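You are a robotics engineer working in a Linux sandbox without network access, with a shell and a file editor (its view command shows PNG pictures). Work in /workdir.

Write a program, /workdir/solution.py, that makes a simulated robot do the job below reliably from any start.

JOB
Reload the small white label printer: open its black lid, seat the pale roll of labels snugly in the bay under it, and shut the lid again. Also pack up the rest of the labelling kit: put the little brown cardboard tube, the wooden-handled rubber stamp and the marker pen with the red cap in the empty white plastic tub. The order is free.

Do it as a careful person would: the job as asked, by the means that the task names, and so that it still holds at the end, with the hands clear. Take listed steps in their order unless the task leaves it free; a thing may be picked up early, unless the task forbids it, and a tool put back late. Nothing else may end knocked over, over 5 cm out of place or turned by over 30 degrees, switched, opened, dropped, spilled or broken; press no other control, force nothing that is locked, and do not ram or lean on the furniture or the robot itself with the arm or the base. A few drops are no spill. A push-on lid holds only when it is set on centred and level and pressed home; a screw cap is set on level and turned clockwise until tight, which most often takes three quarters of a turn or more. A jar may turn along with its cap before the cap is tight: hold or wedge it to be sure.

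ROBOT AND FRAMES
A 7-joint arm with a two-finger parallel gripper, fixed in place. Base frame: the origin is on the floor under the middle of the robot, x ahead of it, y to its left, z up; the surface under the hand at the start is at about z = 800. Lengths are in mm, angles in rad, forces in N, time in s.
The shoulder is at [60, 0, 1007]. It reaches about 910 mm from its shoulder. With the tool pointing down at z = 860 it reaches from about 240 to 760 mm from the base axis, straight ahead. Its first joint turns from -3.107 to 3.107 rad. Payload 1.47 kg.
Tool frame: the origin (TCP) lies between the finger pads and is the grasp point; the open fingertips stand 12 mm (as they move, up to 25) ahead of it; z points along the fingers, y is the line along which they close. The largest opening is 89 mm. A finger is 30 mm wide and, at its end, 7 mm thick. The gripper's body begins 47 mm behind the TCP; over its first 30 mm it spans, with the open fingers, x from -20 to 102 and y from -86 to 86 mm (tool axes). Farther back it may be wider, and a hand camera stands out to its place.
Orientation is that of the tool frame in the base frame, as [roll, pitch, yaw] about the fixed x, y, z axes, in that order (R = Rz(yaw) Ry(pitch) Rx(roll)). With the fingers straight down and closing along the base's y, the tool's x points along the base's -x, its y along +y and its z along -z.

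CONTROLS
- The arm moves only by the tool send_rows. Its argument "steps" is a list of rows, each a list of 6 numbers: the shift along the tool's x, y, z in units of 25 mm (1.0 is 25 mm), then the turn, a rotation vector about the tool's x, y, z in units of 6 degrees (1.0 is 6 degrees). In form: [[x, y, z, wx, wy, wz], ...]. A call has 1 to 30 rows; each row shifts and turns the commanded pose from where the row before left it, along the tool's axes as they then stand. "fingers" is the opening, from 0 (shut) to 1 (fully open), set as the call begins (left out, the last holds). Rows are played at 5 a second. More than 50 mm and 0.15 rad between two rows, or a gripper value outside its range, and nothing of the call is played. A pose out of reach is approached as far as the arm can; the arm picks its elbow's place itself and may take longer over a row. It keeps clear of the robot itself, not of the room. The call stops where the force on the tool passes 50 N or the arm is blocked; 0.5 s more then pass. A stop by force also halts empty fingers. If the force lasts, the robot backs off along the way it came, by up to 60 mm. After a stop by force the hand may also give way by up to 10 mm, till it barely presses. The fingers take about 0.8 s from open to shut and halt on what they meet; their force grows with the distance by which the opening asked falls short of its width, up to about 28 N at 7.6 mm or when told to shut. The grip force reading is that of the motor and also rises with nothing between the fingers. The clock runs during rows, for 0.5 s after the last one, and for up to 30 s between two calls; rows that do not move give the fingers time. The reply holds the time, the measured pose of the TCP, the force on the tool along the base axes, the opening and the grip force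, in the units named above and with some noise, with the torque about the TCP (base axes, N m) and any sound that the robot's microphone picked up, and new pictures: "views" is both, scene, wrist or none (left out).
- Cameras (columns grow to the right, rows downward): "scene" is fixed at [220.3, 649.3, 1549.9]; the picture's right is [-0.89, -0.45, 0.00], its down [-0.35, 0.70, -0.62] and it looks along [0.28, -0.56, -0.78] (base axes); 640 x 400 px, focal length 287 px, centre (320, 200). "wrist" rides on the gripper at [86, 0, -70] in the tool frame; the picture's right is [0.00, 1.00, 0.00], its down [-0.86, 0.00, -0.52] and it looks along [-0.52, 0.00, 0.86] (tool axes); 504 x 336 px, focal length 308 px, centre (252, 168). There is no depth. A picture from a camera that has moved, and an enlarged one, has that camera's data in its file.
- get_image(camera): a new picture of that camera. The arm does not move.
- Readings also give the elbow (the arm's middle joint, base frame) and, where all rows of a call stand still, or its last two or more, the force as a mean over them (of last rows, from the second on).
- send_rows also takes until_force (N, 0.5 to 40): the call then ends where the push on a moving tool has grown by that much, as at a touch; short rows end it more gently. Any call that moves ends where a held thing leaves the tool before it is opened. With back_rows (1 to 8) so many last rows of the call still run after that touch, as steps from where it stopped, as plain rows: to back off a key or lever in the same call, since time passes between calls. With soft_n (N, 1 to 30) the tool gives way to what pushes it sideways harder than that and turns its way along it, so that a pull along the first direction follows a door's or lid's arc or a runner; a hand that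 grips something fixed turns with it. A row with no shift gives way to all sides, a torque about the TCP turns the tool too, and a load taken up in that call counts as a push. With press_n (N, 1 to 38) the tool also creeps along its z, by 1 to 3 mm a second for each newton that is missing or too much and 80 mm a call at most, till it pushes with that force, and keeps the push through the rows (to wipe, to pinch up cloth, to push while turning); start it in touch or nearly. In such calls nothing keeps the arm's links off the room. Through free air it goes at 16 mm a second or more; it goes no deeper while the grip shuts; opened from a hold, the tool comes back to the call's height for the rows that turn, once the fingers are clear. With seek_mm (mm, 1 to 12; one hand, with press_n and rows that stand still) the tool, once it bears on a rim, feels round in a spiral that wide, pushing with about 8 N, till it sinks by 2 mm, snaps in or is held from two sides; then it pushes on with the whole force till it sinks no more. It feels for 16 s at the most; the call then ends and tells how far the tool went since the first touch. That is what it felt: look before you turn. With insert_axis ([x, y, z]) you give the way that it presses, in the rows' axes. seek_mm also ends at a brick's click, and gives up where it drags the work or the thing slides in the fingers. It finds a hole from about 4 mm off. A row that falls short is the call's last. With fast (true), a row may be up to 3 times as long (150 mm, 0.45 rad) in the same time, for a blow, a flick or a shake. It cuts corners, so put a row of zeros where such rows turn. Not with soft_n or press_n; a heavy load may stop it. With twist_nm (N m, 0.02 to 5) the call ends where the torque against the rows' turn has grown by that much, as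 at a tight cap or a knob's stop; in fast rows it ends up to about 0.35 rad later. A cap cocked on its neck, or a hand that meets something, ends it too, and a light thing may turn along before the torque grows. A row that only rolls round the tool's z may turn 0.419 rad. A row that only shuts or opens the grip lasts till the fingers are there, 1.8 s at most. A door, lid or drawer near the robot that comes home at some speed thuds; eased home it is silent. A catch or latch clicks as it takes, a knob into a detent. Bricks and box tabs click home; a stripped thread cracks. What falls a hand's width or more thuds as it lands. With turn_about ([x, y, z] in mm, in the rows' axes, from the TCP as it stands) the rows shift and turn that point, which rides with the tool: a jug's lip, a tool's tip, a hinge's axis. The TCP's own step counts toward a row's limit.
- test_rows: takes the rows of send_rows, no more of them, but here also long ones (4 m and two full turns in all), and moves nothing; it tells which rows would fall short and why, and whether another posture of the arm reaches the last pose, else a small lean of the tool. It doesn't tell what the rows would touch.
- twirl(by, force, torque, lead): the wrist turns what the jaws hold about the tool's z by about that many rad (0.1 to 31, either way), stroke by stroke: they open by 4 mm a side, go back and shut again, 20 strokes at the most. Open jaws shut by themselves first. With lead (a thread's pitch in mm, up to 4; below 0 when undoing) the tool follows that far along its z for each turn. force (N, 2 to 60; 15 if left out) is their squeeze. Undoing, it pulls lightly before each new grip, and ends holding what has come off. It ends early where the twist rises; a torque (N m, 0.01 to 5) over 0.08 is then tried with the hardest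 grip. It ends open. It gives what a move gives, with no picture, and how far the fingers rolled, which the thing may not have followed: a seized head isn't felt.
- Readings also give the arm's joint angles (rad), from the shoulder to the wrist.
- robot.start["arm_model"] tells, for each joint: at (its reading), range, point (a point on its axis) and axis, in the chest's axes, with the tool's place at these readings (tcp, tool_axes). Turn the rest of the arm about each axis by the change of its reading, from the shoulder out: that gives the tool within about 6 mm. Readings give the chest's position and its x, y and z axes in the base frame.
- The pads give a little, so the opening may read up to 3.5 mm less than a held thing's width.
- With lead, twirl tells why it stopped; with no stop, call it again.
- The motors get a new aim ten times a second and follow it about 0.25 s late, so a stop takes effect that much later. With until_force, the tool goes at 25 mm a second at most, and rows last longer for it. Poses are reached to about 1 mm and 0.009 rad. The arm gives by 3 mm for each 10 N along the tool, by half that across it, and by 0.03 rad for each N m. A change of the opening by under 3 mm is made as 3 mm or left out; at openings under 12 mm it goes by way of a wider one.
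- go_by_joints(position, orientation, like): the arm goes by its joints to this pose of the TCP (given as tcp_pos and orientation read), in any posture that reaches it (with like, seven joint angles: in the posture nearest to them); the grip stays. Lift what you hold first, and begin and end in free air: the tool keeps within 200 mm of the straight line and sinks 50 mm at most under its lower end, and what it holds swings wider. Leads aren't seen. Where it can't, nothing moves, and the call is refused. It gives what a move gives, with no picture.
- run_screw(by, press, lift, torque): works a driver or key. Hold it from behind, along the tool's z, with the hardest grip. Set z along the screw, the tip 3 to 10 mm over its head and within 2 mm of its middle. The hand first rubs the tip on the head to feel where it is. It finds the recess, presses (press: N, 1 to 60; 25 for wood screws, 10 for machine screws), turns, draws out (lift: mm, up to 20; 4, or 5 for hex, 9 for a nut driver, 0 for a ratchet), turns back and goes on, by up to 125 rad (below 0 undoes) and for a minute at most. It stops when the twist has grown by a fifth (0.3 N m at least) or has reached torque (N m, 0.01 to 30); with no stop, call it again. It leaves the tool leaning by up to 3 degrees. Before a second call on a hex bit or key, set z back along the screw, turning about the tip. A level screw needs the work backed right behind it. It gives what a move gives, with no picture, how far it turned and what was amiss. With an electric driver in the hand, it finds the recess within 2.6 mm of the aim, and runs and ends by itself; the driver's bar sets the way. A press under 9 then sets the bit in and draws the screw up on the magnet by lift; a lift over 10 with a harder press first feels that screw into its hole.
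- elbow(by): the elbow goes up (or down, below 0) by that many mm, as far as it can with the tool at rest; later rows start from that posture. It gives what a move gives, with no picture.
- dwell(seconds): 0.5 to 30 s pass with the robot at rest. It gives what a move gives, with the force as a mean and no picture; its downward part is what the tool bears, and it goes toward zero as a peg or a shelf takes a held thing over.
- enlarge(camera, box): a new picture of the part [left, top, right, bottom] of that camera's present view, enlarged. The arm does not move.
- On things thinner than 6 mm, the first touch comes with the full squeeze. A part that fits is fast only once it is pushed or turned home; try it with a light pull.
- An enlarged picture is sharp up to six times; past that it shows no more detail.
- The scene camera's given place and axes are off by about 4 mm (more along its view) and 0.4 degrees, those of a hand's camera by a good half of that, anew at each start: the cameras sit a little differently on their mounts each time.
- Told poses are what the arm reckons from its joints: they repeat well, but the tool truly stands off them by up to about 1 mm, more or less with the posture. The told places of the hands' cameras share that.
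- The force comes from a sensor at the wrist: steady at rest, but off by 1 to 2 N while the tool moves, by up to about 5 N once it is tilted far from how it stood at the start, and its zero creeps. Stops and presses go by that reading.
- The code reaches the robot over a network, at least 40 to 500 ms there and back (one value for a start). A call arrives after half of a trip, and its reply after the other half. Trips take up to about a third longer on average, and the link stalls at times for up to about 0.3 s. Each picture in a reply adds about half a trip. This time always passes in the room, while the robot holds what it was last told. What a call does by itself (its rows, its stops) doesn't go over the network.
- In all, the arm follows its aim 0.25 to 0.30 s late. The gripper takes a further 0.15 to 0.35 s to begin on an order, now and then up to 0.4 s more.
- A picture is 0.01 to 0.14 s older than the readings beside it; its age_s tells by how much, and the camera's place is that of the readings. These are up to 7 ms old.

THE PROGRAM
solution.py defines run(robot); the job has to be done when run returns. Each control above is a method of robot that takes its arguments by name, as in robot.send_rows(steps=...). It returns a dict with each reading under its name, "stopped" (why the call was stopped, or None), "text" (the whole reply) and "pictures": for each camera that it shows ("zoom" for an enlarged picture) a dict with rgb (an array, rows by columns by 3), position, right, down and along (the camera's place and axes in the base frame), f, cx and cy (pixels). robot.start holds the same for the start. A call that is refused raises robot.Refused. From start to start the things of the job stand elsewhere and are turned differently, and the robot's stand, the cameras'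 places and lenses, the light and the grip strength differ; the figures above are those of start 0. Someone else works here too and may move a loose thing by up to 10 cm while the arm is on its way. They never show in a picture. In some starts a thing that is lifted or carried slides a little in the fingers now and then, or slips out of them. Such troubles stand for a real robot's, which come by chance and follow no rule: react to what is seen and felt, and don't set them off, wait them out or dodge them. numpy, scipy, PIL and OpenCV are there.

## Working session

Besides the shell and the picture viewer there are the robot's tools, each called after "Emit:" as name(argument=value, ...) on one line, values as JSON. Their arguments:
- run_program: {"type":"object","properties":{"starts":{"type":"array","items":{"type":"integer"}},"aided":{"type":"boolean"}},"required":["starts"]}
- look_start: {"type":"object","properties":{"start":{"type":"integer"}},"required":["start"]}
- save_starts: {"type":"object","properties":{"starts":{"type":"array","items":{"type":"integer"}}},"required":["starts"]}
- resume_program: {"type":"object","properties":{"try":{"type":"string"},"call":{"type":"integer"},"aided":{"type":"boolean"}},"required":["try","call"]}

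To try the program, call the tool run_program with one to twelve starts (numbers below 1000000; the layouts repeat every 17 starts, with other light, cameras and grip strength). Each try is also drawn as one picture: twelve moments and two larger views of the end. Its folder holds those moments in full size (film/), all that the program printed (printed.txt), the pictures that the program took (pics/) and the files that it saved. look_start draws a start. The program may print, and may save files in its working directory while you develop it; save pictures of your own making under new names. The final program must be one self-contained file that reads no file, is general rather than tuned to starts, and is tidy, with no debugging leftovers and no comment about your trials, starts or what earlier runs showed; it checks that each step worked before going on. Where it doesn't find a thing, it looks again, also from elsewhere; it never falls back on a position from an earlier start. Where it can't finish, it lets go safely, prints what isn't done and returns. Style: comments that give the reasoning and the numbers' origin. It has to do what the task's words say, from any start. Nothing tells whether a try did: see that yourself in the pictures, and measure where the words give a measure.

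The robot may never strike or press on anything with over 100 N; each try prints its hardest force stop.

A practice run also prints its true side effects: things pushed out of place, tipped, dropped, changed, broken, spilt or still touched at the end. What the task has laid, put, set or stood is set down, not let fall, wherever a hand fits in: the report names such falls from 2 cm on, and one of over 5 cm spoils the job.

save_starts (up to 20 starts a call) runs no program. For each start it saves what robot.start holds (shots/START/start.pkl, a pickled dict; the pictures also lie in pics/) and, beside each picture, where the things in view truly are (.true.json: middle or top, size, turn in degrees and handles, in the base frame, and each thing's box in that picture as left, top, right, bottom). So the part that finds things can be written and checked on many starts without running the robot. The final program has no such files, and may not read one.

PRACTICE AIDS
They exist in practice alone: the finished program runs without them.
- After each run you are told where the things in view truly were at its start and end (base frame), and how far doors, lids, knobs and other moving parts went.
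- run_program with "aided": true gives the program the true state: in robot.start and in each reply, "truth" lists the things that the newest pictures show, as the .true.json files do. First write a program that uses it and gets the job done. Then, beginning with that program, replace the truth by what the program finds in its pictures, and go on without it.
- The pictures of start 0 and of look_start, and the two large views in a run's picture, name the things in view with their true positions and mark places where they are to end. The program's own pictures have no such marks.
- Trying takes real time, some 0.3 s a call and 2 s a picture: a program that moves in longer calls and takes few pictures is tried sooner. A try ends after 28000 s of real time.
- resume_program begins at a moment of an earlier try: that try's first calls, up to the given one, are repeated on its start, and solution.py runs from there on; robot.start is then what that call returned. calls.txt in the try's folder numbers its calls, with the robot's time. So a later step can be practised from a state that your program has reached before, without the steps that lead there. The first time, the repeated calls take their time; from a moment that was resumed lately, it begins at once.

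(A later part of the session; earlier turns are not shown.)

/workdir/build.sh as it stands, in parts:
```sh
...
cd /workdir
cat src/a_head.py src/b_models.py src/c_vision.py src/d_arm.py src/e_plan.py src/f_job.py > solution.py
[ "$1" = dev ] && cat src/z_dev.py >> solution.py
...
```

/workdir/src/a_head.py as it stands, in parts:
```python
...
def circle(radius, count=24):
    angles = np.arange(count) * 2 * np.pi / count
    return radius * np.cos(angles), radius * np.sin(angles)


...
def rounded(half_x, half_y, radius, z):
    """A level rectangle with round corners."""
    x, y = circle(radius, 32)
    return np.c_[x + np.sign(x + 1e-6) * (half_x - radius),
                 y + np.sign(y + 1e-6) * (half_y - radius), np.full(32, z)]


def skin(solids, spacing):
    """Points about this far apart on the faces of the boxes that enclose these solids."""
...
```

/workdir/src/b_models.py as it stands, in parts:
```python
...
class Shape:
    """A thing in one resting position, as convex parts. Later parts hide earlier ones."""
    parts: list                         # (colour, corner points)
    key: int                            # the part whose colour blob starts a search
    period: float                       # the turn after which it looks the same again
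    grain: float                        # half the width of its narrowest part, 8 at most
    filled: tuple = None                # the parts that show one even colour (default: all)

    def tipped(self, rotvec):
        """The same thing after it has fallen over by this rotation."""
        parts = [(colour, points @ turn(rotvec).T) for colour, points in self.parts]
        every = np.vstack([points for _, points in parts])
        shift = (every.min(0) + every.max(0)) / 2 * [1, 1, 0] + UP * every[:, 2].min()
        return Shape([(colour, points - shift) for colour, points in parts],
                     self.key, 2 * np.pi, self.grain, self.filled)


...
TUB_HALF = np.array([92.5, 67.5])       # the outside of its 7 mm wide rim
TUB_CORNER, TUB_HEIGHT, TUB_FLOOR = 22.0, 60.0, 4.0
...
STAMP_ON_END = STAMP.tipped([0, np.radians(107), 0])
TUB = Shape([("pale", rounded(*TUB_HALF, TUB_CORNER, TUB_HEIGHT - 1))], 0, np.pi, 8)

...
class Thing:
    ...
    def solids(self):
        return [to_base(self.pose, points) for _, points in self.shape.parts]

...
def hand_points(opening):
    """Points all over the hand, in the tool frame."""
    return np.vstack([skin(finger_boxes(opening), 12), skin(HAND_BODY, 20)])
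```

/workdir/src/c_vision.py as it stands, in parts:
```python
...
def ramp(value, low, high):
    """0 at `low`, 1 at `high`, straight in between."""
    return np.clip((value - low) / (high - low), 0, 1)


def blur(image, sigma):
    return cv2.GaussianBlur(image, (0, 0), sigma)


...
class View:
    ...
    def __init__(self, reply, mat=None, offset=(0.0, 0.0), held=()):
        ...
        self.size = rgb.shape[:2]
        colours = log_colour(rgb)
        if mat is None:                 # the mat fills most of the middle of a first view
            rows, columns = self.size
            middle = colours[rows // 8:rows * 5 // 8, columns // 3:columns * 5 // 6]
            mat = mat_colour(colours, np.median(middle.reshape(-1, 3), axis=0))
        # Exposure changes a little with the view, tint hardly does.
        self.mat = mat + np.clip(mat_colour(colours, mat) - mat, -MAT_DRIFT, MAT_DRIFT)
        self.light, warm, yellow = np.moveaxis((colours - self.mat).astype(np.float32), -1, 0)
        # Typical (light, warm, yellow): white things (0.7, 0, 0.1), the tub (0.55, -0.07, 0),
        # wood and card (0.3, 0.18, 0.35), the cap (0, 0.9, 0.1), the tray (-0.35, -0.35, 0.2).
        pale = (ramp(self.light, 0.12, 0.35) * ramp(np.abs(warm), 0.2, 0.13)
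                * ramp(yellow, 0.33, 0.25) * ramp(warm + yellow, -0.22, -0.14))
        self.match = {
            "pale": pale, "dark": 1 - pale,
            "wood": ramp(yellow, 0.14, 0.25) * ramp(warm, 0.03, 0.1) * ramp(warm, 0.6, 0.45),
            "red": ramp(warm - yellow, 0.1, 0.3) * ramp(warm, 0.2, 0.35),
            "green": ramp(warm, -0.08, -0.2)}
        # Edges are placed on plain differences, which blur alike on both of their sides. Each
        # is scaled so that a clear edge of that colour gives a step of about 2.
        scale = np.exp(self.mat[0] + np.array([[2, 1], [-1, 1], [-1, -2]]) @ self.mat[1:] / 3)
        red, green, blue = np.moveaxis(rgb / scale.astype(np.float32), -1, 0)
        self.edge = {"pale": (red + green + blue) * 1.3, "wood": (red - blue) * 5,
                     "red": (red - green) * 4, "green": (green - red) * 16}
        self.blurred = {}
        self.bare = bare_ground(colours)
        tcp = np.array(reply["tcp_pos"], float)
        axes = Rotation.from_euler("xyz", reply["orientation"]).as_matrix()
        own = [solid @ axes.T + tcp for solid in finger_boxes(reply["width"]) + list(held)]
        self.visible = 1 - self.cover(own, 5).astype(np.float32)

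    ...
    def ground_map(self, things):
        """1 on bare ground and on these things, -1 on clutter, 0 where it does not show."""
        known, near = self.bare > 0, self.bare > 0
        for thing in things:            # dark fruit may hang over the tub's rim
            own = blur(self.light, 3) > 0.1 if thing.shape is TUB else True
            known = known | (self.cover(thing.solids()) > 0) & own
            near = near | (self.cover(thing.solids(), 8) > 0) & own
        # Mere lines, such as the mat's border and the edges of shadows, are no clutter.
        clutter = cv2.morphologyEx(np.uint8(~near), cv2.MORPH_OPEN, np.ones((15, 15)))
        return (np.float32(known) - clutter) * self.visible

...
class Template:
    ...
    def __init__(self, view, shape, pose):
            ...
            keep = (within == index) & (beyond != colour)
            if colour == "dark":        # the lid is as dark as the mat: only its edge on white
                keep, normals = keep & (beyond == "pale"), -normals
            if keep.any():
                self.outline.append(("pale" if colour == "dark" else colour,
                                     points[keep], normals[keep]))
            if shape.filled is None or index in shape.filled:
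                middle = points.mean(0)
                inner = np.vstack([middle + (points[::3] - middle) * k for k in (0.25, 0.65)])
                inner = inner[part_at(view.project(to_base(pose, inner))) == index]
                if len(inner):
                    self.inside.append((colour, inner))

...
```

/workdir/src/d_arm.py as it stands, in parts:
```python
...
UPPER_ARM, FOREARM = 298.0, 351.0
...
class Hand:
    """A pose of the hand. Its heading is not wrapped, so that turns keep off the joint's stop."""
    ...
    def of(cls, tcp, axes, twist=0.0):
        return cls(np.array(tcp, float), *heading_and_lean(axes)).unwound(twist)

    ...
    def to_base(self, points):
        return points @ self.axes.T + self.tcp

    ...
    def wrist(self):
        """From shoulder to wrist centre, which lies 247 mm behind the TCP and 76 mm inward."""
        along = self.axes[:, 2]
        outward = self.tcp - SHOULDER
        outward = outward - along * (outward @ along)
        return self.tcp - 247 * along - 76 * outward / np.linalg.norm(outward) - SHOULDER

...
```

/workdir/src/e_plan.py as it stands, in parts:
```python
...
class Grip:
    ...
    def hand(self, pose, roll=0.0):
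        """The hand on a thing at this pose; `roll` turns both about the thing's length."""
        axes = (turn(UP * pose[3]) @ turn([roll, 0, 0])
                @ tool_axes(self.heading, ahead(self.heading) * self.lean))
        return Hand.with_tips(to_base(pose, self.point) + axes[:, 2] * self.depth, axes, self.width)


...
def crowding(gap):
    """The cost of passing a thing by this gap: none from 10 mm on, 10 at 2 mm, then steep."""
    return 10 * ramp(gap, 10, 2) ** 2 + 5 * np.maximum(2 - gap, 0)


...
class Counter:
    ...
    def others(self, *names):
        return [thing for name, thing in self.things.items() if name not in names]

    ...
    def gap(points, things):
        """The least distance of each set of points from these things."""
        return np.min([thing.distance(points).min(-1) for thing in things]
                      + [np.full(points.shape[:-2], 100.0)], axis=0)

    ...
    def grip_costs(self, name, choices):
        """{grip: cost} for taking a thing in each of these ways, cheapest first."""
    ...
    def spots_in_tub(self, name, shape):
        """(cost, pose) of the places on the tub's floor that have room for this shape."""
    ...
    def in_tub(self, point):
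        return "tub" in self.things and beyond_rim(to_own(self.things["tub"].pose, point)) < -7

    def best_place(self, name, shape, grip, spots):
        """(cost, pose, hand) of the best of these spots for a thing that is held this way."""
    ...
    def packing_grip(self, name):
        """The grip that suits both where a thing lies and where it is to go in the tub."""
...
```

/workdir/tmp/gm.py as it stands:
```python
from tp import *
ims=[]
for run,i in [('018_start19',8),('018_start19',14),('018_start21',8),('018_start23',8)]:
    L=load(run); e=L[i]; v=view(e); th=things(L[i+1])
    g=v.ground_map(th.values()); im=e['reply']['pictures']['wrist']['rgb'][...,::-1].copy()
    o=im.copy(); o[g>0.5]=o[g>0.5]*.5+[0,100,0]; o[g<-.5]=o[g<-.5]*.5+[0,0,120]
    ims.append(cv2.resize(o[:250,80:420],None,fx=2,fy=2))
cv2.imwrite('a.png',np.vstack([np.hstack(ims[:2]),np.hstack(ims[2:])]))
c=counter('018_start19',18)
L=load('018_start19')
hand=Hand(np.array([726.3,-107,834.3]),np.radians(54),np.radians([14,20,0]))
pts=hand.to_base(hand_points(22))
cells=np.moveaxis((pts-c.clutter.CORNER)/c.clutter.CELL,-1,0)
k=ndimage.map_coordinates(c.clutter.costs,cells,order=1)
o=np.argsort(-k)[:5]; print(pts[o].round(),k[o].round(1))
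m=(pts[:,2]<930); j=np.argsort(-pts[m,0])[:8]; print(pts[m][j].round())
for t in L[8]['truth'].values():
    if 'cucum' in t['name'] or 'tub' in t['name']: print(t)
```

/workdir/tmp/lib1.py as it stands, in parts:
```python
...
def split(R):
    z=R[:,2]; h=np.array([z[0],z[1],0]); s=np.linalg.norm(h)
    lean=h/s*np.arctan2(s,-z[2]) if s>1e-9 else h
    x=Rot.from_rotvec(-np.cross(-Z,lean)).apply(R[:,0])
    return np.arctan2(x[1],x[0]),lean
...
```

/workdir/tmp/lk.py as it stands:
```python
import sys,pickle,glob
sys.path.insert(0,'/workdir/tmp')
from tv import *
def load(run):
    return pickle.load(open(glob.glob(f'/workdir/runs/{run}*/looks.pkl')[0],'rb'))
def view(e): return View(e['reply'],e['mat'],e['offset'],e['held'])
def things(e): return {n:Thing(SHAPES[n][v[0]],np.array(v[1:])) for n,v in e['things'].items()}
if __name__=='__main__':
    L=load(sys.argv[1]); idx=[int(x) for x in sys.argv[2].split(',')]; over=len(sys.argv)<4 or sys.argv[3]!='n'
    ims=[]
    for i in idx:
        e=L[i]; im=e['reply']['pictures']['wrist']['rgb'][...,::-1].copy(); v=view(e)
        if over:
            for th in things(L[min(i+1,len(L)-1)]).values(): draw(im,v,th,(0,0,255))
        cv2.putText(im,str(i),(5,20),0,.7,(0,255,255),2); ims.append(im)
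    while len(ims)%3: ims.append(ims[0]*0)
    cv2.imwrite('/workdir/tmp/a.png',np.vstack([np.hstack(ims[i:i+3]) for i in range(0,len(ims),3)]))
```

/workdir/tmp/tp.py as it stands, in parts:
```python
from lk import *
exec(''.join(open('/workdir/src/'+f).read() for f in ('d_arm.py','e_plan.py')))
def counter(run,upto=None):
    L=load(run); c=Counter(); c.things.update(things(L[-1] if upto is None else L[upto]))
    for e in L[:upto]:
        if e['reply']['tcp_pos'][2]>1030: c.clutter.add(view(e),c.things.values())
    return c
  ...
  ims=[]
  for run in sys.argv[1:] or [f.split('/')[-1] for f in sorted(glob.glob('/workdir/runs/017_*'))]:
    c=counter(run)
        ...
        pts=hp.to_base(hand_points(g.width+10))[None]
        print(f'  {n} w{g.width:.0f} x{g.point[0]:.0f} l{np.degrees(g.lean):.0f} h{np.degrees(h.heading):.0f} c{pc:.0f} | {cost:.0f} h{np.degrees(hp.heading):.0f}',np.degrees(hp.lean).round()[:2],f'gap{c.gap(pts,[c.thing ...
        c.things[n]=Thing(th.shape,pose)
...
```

View /workdir/tmp/a.png

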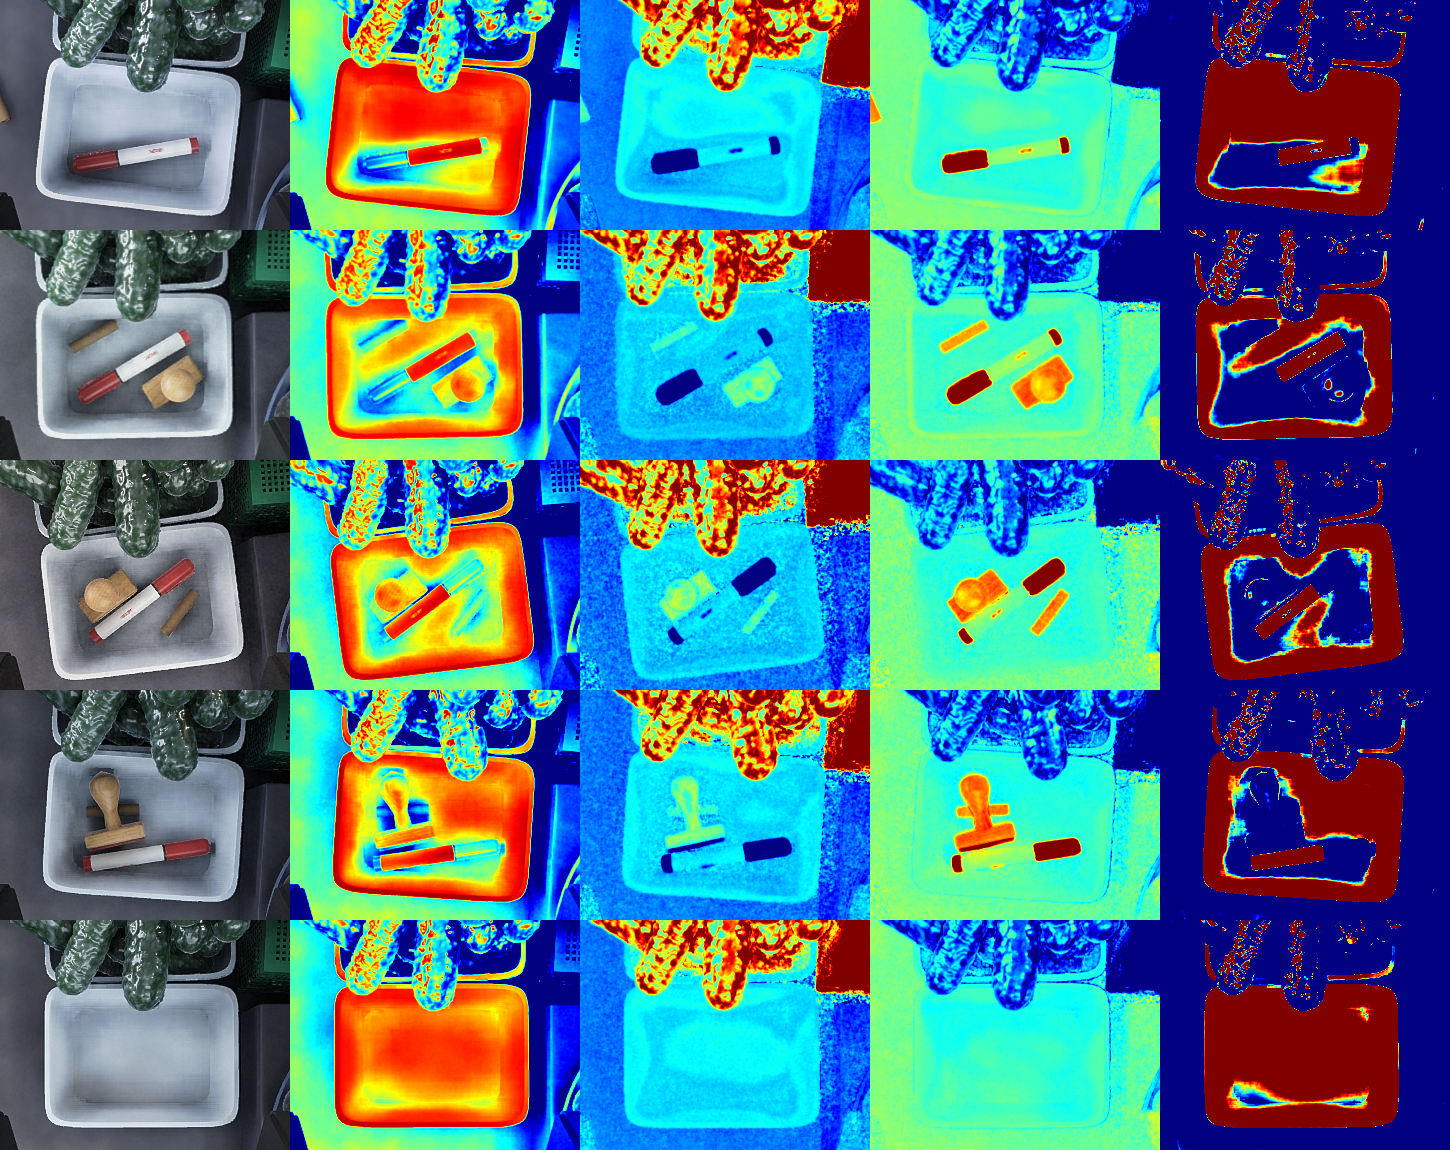

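```bash
cd /workdir; python - <<'E'
import re
def sub(f,a,b,n=1):
    s=open(f).read(); assert s.count(a)>=1,(f,a); open(f,'w').write(s.replace(a,b,n))
B='src/b_models.py'; C='src/c_vision.py'; P='src/e_plan.py'
sub(B,'''    filled: tuple = None                # the parts that show one even colour (default: all)
''','''    filled: tuple = None                # the parts that show one even colour (default: all)
    rings: tuple = (0.25, 0.65)         # where they show it, from the middle (0) to the outline (1)
''')
sub(B,'''TUB = Shape([("pale", rounded(*TUB_HALF, TUB_CORNER, TUB_HEIGHT - 1))], 0, np.pi, 8)''',
'''TUB = Shape([("pale", rounded(*TUB_HALF, TUB_CORNER, TUB_HEIGHT - 1))], 0, np.pi, 8,
            rings=(0.8, 0.9))                   # what lies in it puts its floor in shadow''')
sub(C,"for k in (0.25, 0.65)])","for k in shape.rings])")
sub(C,'''        self.blurred = {}
''','''        self.blurred = {}
        # Fruit skin has white highlights, so its green is spread a little to cover them.
        self.fruit = blur(ramp(yellow - warm, 0.15, 0.35) * self.match["green"], 3) > 0.2
''')
sub(C,'''        for thing in things:            # dark fruit may hang over the tub's rim
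            own = blur(self.light, 3) > 0.1 if thing.shape is TUB else True
''','''        for thing in things:            # fruit may hang over the tub's rim
            own = ~self.fruit if thing.shape is TUB else True
''')
sub(C,'''        clutter = cv2.morphologyEx(np.uint8(~near), cv2.MORPH_OPEN, np.ones((15, 15)))
''','''        disc = cv2.getStructuringElement(cv2.MORPH_ELLIPSE, (17, 17))
        clutter = cv2.morphologyEx(np.uint8(~near), cv2.MORPH_OPEN, disc)
''')
sub(C,"self.light, warm, yellow =","light, warm, yellow =")
sub(C,"ramp(self.light, 0.12","ramp(light, 0.12")
E
cd tmp; python gm.py | head -8
```

```text
[[ 769. -135.  887.]
 [ 770. -151.  872.]
 [ 762. -134.  865.]
 [ 765. -142.  904.]
 [ 768. -154.  882.]] [72.5 51.6 45.4 45.4 34.4]
[[ 775.  -72.  928.]
 [ 770. -151.  872.]
 [ 769. -135.  887.]
```

View /workdir/tmp/a.png

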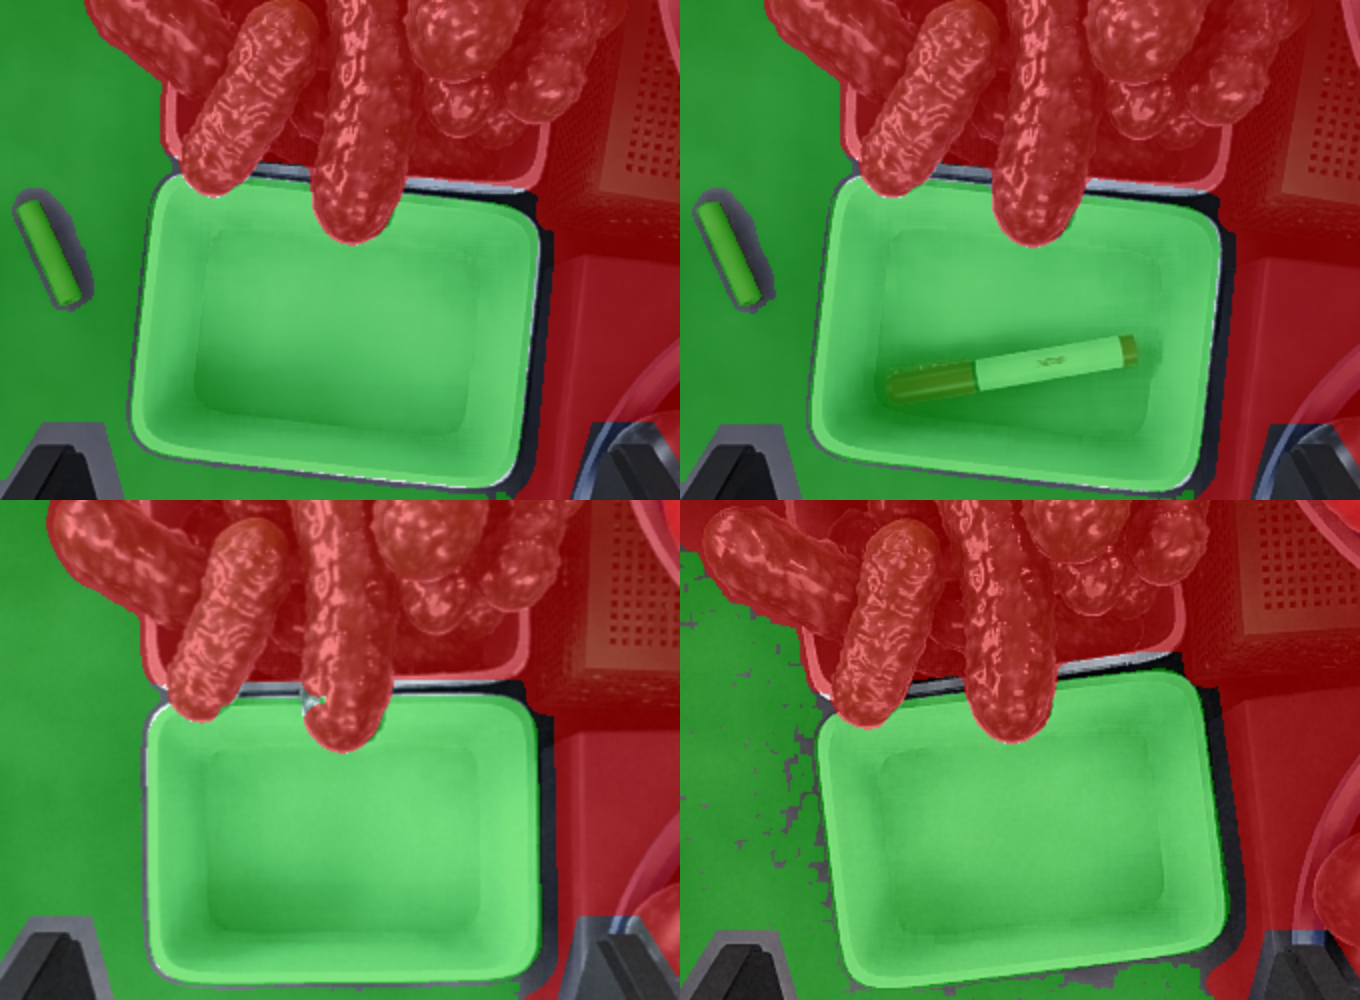

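```bash
cd /workdir; cat > tmp/ed.py <<'E'
def sub(f,a,b,n=1):
    f='/workdir/src/'+{'A':'a_head','B':'b_models','C':'c_vision','D':'d_arm','P':'e_plan','J':'f_job','Z':'z_dev'}[f]+'.py'
    s=open(f).read(); assert s.count(a)>=1,(f,a); open(f,'w').write(s.replace(a,b,n))
E
cd tmp; python - <<'E'
from ed import sub
sub('C','''        self.fruit = blur(ramp(yellow - warm, 0.15, 0.35) * self.match["green"], 3) > 0.2
''','''        self.fruit = blur(ramp(yellow - warm, 0.15, 0.35) * self.match["green"], 4) > 0.12
''')
sub('P','''chance * crowding(outside - inside)''','''chance * crowding(outside - inside - 4)''')
E
cat > tp2.py <<'E'
from tp import *
ims=[]
for run in sys.argv[1:] or [f.split('/')[-1] for f in sorted(glob.glob('/workdir/runs/017_*'))]:
    c=counter(run,None if run.startswith('017') else 10)
    K=c.clutter
    blocked=ndimage.binary_opening(K.suspect & ~K.clear,np.ones((3,3,1)))
    P=K.CORNER+np.argwhere(blocked[...,:6])*K.CELL
    tub=c.things['tub']
    print(run[-2:],'tub',tub.pose.round(1))
    im=np.zeros((400,500,3),np.uint8)
    def px(p): return np.c_[250-(p[:,1]-tub.pose[1])*1.5,220-(p[:,0]-tub.pose[0])*1.5].astype(np.int32)
    A=K.CORNER+np.argwhere(blocked)*K.CELL
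    for q,p in zip(px(A[np.argsort(A[:,2])]),A[np.argsort(A[:,2])]):
        if p[2]>=875: cv2.rectangle(im,tuple(map(int,q-3)),tuple(map(int,q+3)),(int(60+(p[2]-875)*1.2),)*3,-1)
    for n,col in zip(('pen','tube','stamp'),[(255,100,0),(0,255,0),(0,255,255)]):
        t0=time.time(); g=c.packing_grip(n); th=c.things[n]; h=g.hand(th.pose)
        pc=c.grip_costs(n,[g])[g]; t1=time.time()
        cost,pose,hp=c.best_place(n,th.shape,g,c.spots_in_tub(n,th.shape))
        pts=hp.to_base(hand_points(g.width+10))
        low=pts[pts[:,2]<925]; near=P[(np.abs(P[:,:2]-tub.pose[:2]).max(1)<250)&(P[:,2]>=875)&(P[:,2]<=900)]
        from scipy.spatial import cKDTree
        d=cKDTree(near[:,:2]).query(low[:,:2])[0].min() if len(near) else 99
        packed=[t for t in c.others(n,'tub') if c.in_tub(t.pose[:3])]
        body=to_base(pose,skin([p for _,p in th.shape.parts],6))
        print(f'  {n} w{g.width:.0f} x{g.point[0]:.0f} l{np.degrees(g.lean):.0f} h{np.degrees(h.heading):.0f} c{pc:.0f} | {cost:.0f} h{np.degrees(hp.heading):.0f}',np.degrees(hp.lean).round()[:2],f'wall{c.gap(pts[None],[tub])[0]:.0f} fruit{d:.0f} cl{K.cost(pts[None])[0]:.0f} body{c.gap(body[None],packed)[0]:.0f} hand{c.gap(pts[None],packed)[0]:.0f} {t1-t0:.0f}+{time.time()-t1:.1f}s')
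        c.things[n]=Thing(th.shape,pose)
        for so in c.things[n].solids(): cv2.polylines(im,[cv2.convexHull(px(so))],True,col,2)
        for q in px(low): cv2.circle(im,tuple(map(int,q)),1,col,-1)
    cv2.polylines(im,[cv2.convexHull(px(tub.solids()[0]))],True,(0,0,255),1); cv2.putText(im,run[-2:],(5,20),0,.6,(0,255,255),2)
    ims.append(im)
while len(ims)%3: ims.append(ims[0]*0)
cv2.imwrite('/workdir/tmp/a.png',np.vstack([np.hstack(ims[i:i+3]) for i in range(0,len(ims),3)]))
E
python tp2.py 017_start17 017_start19 017_start21 017_start23 017_start27 017_start28
```

```text
17 tub [ 690.2 -128.8  800.     1.5]
  pen w17 x-32 l12 h88 c5 | 24 h-64 [  5. -11.] wall1 fruit13 cl4 body100 hand100 3+0.2s
  tube w12 x0 l-24 h85 c7 | 27 h133 [  7. -26.] wall2 fruit26 cl1 body5 hand-3 8+1.2s
  stamp w32 x0 l24 h31 c1 | 14 h-64 [ 10. -22.] wall18 fruit12 cl3 body-6 hand27 1+0.3s
19 tub [ 723.7 -131.8  800.     1.5]
  pen w17 x0 l24 h179 c10 | 20 h-66 [ 10. -22.] wall2 fruit11 cl6 body100 hand100 1+0.2s
  tube w12 x0 l24 h24 c20 | 25 h-66 [ 10. -22.] wall4 fruit12 cl5 body-6 hand2 2+1.2s
  stamp w32 x0 l-24 h26 c1 | 13 h114 [ 10. -22.] wall9 fruit24 cl0 body-6 hand28 1+0.3s
21 tub [786.1  22.4 800.    1.6]
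  pen w17 x0 l24 h23 c2 | 31 h-61 [ 22. -15.] wall-1 fruit14 cl3 body100 hand100 2+0.2s
  tube w12 x0 l12 h38 c5 | 34 h-60 [16. -4.] wall1 fruit14 cl2 body3 hand-8 4+1.0s
  stamp w32 x0 l-24 h1 c1 | 11 h121 [ 12. -21.] wall9 fruit11 cl2 body5 hand27 1+0.3s
23 tub [725.8  79.4 800.    1.7]
  pen w17 x-32 l12 h16 c5 | 25 h-68 [  5. -11.] wall2 fruit12 cl10 body100 hand100 3+0.2s
  tube w12 x0 l-12 h72 c5 | 30 h157 [11. -5.] wall9 fruit28 cl0 body-6 hand-5 8+1.2s
  stamp w32 x0 l24 h13 c1 | 11 h-53 [ 15. -19.] wall9 fruit18 cl1 body-6 hand27 1+0.2s
27 tub [762.2  -2.7 800.    1.6]
  pen w17 x-32 l12 h55 c5 | 27 h-60 [  6. -10.] wall1 fruit10 cl5 body100 hand100 2+0.2s
  tube w12 x0 l-24 h-18 c22 | 23 h138 [  9. -25.] wall2 fruit16 cl0 body11 hand-2 5+1.0s
  stamp w32 x0 l-24 h70 c1 | 13 h120 [ 12. -21.] wall9 fruit21 cl0 body-7 hand29 1+0.2s
28 tub [672.   63.9 800.    1.1]
  pen w17 x0 l12 h89 c1 | 1 h63 [ 5. 11.] wall10 fruit62 cl0 body100 hand100 0+0.1s
  tube w57 x0 l0 h12 c0 | 1 h-27 [0. 0.] wall9 fruit54 cl0 body12 hand3 3+0.2s
  stamp w32 x0 l12 h30 c1 | 0 h-27 [11. -5.] wall14 fruit36 cl0 body4 hand30 1+0.3s
```

View /workdir/tmp/a.png

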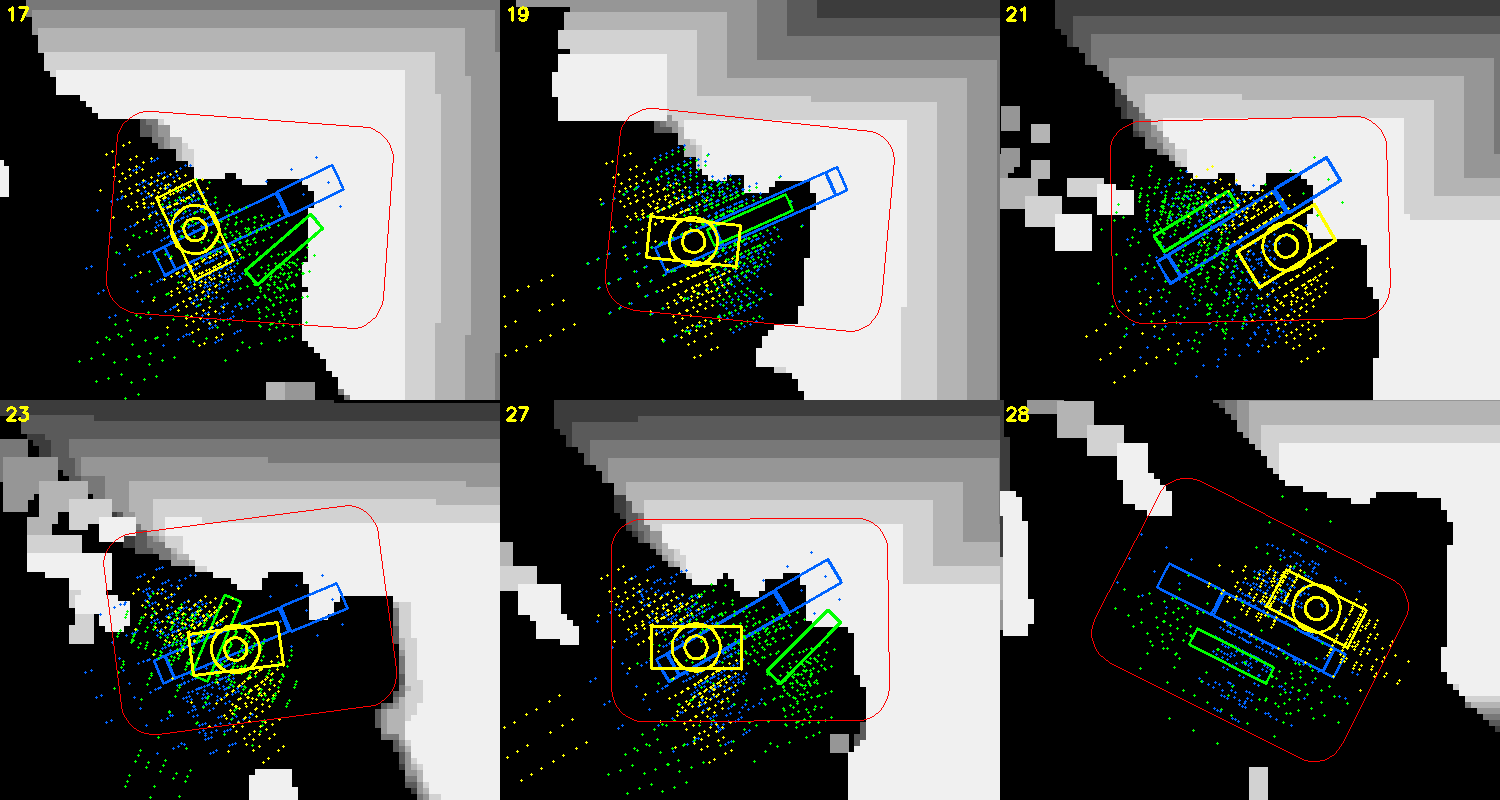

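```bash
cd /workdir; grep -E "^t" runs/018_start21/log.txt | awk -F'[t ]' '{t=$2+0; if (t>425 && t<452) print}' | cut -c1-200; grep -n "" runs/018_start21/calls.txt | awk 'NR>=215 && NR<=225' | cut -c1-200
```

```text
t426.0 tcp[ 419.4  -38.5 1154.8] h90 l[-0. 31.] F[-0.3, 0.7, -1.0] w88.7 g0.1 q[ 1.2 -0.9 -1.   1.8 -0.2  1.7 -1.3] 
t426.9 tcp[ 419.6  -38.8 1155. ] h90 l[-0. 31.] F[-0.3, 0.4, -0.7] w88.7 g0.0 q[ 1.2 -0.9 -1.   1.8 -0.2  1.7 -1.3] 
t431.9 tcp[ 422.8  247.6 1156. ] h-45 l[ 22. -22.] F[0.7, -0.6, 0.1] w88.7 g0.1 q[ 0.7 -0.1  0.2  1.7 -0.5  1.6  1.7] 
t432.8 tcp[ 422.8  247.4 1155.9] h-45 l[ 22. -22.] F[0.7, -0.7, 0.2] w88.7 g0.1 q[ 0.7 -0.1  0.2  1.7 -0.5  1.6  1.7] 
t436.7 tcp[ 392.6 -227.2 1157.2] h45 l[22. 22.] F[-0.3, 0.4, -0.8] w88.7 g0.0 q[ 1.  -1.2 -0.9  1.8 -0.6  1.6 -0.7] 
t437.6 tcp[ 392.6 -226.8 1157.3] h45 l[22. 22.] F[-0.4, 0.5, -0.7] w88.7 g0.1 q[ 1.  -1.2 -0.9  1.8 -0.6  1.6 -0.7] 
t441.9 tcp[ 615.3  392.9 1155.8] h45 l[22. 22.] F[-0.4, 0.2, -0.9] w88.7 g0.1 q[ 3.  -0.5 -2.1  1.3 -0.5  1.1  0.1] 
t442.7 tcp[ 615.4  392.7 1155.4] h45 l[22. 22.] F[-0.4, 0.2, -0.9] w88.7 g0.0 q[ 3.  -0.5 -2.1  1.3 -0.5  1.1  0.1] 
t444.4 tcp[ 578.8  450.5 1119.2] h30 l[25. 15.] F[0.1, -0.1, -0.6] w88.7 g0.1 q[ 3.1 -0.9 -1.6  1.2 -1.2  1.4  0.7]  out of reach, approached as far as the arm can=row 4 (row 4: joint 1 at its end (1 
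t445.4 tcp[ 578.7  450.4 1119.2] h30 l[25. 15.] F[-0.1, 0.1, -0.6] w88.7 g0.0 q[ 3.1 -0.9 -1.6  1.3 -1.2  1.4  0.7]  out of reach, approached as far as the arm can=row 1
t446.2 tcp[ 578.6  451.5 1118.2] h30 l[25. 15.] F[-0.1, 0.1, -0.5] w88.7 g0.1 q[ 3.1 -0.9 -1.6  1.2 -1.2  1.4  0.7]  out of reach, approached as far as the arm can=row 1 (row 1: joint 1 at its end (1 
t449.7 tcp[ 751.4   16.7 1155.1] h0 l[31.  0.] F[0.2, -0.2, -0.6] w88.7 g0.0 q[ 2.4 -0.9 -1.5  1.2 -1.2  1.4  0.5] 
t450.5 tcp[ 750.9   17.4 1155. ] h0 l[31.  0.] F[0.2, -0.3, -0.6] w88.7 g0.1 q[ 2.4 -0.9 -1.5  1.2 -1.2  1.4  0.5] 
215:215 449.7 s send_rows
216:216 450.5 s send_rows
217:217 452.9 s send_rows
218:218 453.7 s send_rows
219:219 455.8 s send_rows
220:220 456.7 s send_rows
221:221 459.1 s send_rows
222:222 460.7 s send_rows
223:223 464.3 s send_rows
224:224 465.2 s send_rows
225:225 469.1 s send_rows
```

```bash
cd /workdir/tmp; python - <<'E'
from tp import *
for run in ('018_start19','018_start21','018_start17','016_start22'):
    L=load(run); print(run)
    for i,e in enumerate(L[:30]):
        r=e['reply']; axes=Rotation.from_euler('xyz',r['orientation']).as_matrix(); h=Hand.of(r['tcp_pos'],axes)
        reach=h.reach(); bend=(UPPER_ARM**2+reach**2-FOREARM**2)/(2*UPPER_ARM*reach)
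        top=1007+UPPER_ARM*np.sin(np.arcsin(h.wrist()[2]/reach)+np.arccos(min(bend,1)))
        if r['tcp_pos'][2]<920 or i%5==0: print(' ',i,np.round(r['tcp_pos']),'elbow',np.round(r['elbow']),f'top {top:.0f}',np.round(r['joint angles'],1))
E
```

```text
018_start19
  0 [ 423.  246. 1156.] elbow [  50.   25. 1303.] top 1304 [ 0.3 -0.2  0.5  1.7 -0.5  1.6  1.6]
  5 [ 420.  -38. 1155.] elbow [  31.  -13. 1303.] top 1305 [-0.1 -0.3 -0.3  1.8  0.4  1.8 -1.9]
  10 [520. 249. 940.] elbow [ 243.  -19. 1241.] top 1265 [-0.4  0.6  1.   1.6 -0.4  1.4  0.8]
  11 [520. 249. 870.] elbow [ 263.  -25. 1223.] top 1254 [-0.3  0.6  1.   1.7 -0.4  1.2  0.8]
  13 [ 705. -125.  899.] elbow [ 276. -139. 1157.] top 1206 [-0.8  1.   1.1  1.3 -1.   1.4 -1.4]
  15 [ 730.   28. 1047.] elbow [ 203.  -87. 1253.] top 1275 [-0.8  0.5  1.1  1.6 -0.7  0.8  0.5]
  17 [757.  22. 872.] elbow [ 276. -135. 1161.] top 1213 [-0.7  0.9  1.   1.5 -0.8  0.7  0. ]
  19 [ 730. -108.  900.] elbow [ 247. -196. 1131.] top 1204 [-1.   1.1  1.2  1.3 -0.7  1.1 -0.9]
  20 [ 683. -132. 1045.] elbow [ 142. -133. 1260.] top 1287 [-1.3  0.5  1.3  1.8 -0.6  0.7  0.1]
  25 [ 394. -228. 1155.] elbow [ -53. -233. 1153.] top 1305 [-2.2  1.2  2.2  1.8 -0.5  1.6 -0.7]
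018_start21
  0 [ 423.  246. 1156.] elbow [  57.   17. 1304.] top 1305 [ 0.6 -0.1  0.3  1.7 -0.5  1.6  1.6]
  5 [ 420.  -38. 1155.] elbow [  23.  -36. 1300.] top 1305 [ 0.2 -0.3 -0.5  1.8  0.4  1.7 -1.8]
  10 [441. 351. 941.] elbow [ 246.   83. 1224.] top 1233 [ 0.3  0.6  0.6  1.4 -0.1  1.6  0.5]
  11 [441. 352. 871.] elbow [ 258.   84. 1213.] top 1223 [ 0.3  0.7  0.6  1.5 -0.2  1.5  0.5]
  13 [782.  29. 900.] elbow [ 323.   -3. 1147.] top 1158 [-0.1  0.9  0.5  1.  -0.9  1.2 -1.6]
  15 [ 588.  170. 1046.] elbow [  80.   23. 1303.] top 1304 [-0.2 -0.1  0.5  2.1 -0.2  0.6  0.5]
  17 [618. 169. 870.] elbow [ 220.   -9. 1258.] top 1264 [-0.2  0.4  0.5  1.9 -0.2  0.7 -0.3]
  19 [803.  62. 903.] elbow [ 291.   15. 1194.] top 1194 [ 0.1  0.7  0.   1.4 -0.1  0.6  1.2]
  20 [ 750.   27. 1047.] elbow [ 211.  -14. 1263.] top 1265 [-0.2  0.4  0.3  1.6 -0.2  0.7  0.2]
  23 [407. 191. 912.] elbow [ 146.   25. 1291.] top 1291 [0.1 0.1 0.3 2.  0.1 1.4 0.4]
  25 [765. -13. 941.] elbow [ 298.   -5. 1186.] top 1190 [-0.1  0.8  0.3  1.1 -0.6  1.2 -1.8]
018_start17
  0 [ 423.  246. 1155.] elbow [  50.   26. 1303.] top 1304 [ 0.3 -0.2  0.6  1.7 -0.5  1.6  1.6]
  5 [ 420.  -37. 1156.] elbow [  31.  -12. 1303.] top 1305 [-0.1 -0.3 -0.3  1.8  0.4  1.8 -1.9]
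  10 [419. 110. 942.] elbow [  18.  -40. 1299.] top 1302 [ 0.5 -0.4 -0.3  2.5  0.4  0.9 -1.6]
  11 [421. 107. 870.] elbow [  59.  -23. 1304.] top 1305 [ 0.5 -0.2 -0.4  2.6  0.5  0.7 -1.8]
  13 [ 674. -114.  902.] elbow [ 285.   41. 1198.] top 1204 [ 0.3  0.7 -0.5  1.3 -0.2  1.2  1.3]
  15 [ 513.  -40. 1046.] elbow [  20.  -15. 1302.] top 1304 [ 0.  -0.3 -0.3  2.3  0.5  1.  -1.3]
  17 [541.  -4. 871.] elbow [ 177.   16. 1280.] top 1280 [ 0.1  0.2  0.   2.1 -0.5  1.  -1. ]
  19 [695. -94. 900.] elbow [ 246.  -11. 1239.] top 1239 [-0.1  0.5  0.   1.6 -0.5  0.8 -1.8]
  20 [ 653. -128. 1046.] elbow [ 132.  -16. 1295.] top 1296 [-0.2  0.1 -0.1  1.9  0.2  0.6 -0.4]
  23 [527. 366. 912.] elbow [ 244.   56. 1234.] top 1247 [ 0.1  0.6  0.7  1.6 -0.4  1.1 -0.2]
  25 [ 671. -103.  942.] elbow [ 247.  -74. 1226.] top 1232 [-0.5  0.6  0.5  1.4 -0.3  1.3 -0.7]
016_start22
  0 [ 363.  220. 1156.] elbow [ -54.  -78. 1271.] top 1275 [ 0.6 -0.7  0.1  2.2 -0.3  1.2  0.8]
  5 [ 363.    0. 1157.] elbow [-159.    5. 1208.] top 1209 [-0.  -1.   0.   2.4  0.   1.2 -0. ]
  10 [354. 542. 938.] elbow [ 205.  143. 1223.] top 1234 [ 0.6  0.6  0.6  1.4 -0.4  1.2 -0.7]
  11 [354. 537. 868.] elbow [ 217.  148. 1212.] top 1225 [ 0.6  0.7  0.6  1.5 -0.4  1.1 -0.7]
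  13 [680.  86. 897.] elbow [ 268.   11. 1220.] top 1221 [ 0.   0.6  0.2  1.4 -0.1  1.1 -0.3]
  15 [ 572.  202. 1046.] elbow [  79.   18. 1304.] top 1304 [ 0.1 -0.1  0.3  2.1 -0.3  0.6  0.6]
  17 [608. 207. 867.] elbow [ 236.   52. 1242.] top 1243 [ 0.2  0.5  0.1  1.7 -0.1  1.   2.6]
  19 [722.  73. 899.] elbow [ 256.   -9. 1231.] top 1236 [-0.2  0.6  0.4  1.6 -0.7  0.8 -0.5]
  20 [ 644.   86. 1046.] elbow [ 116.    8. 1299.] top 1299 [-0.3  0.   0.4  2.  -0.2  0.6  0.3]
  23 [436. 477. 913.] elbow [ 260.   92. 1207.] top 1237 [ 0.2  0.7  0.9  1.5 -0.6  1.2  1.3]
  25 [639. 107. 941.] elbow [ 260.  -88. 1209.] top 1254 [-0.6  0.7  1.2  1.5 -0.7  1.3 -0.5]
```

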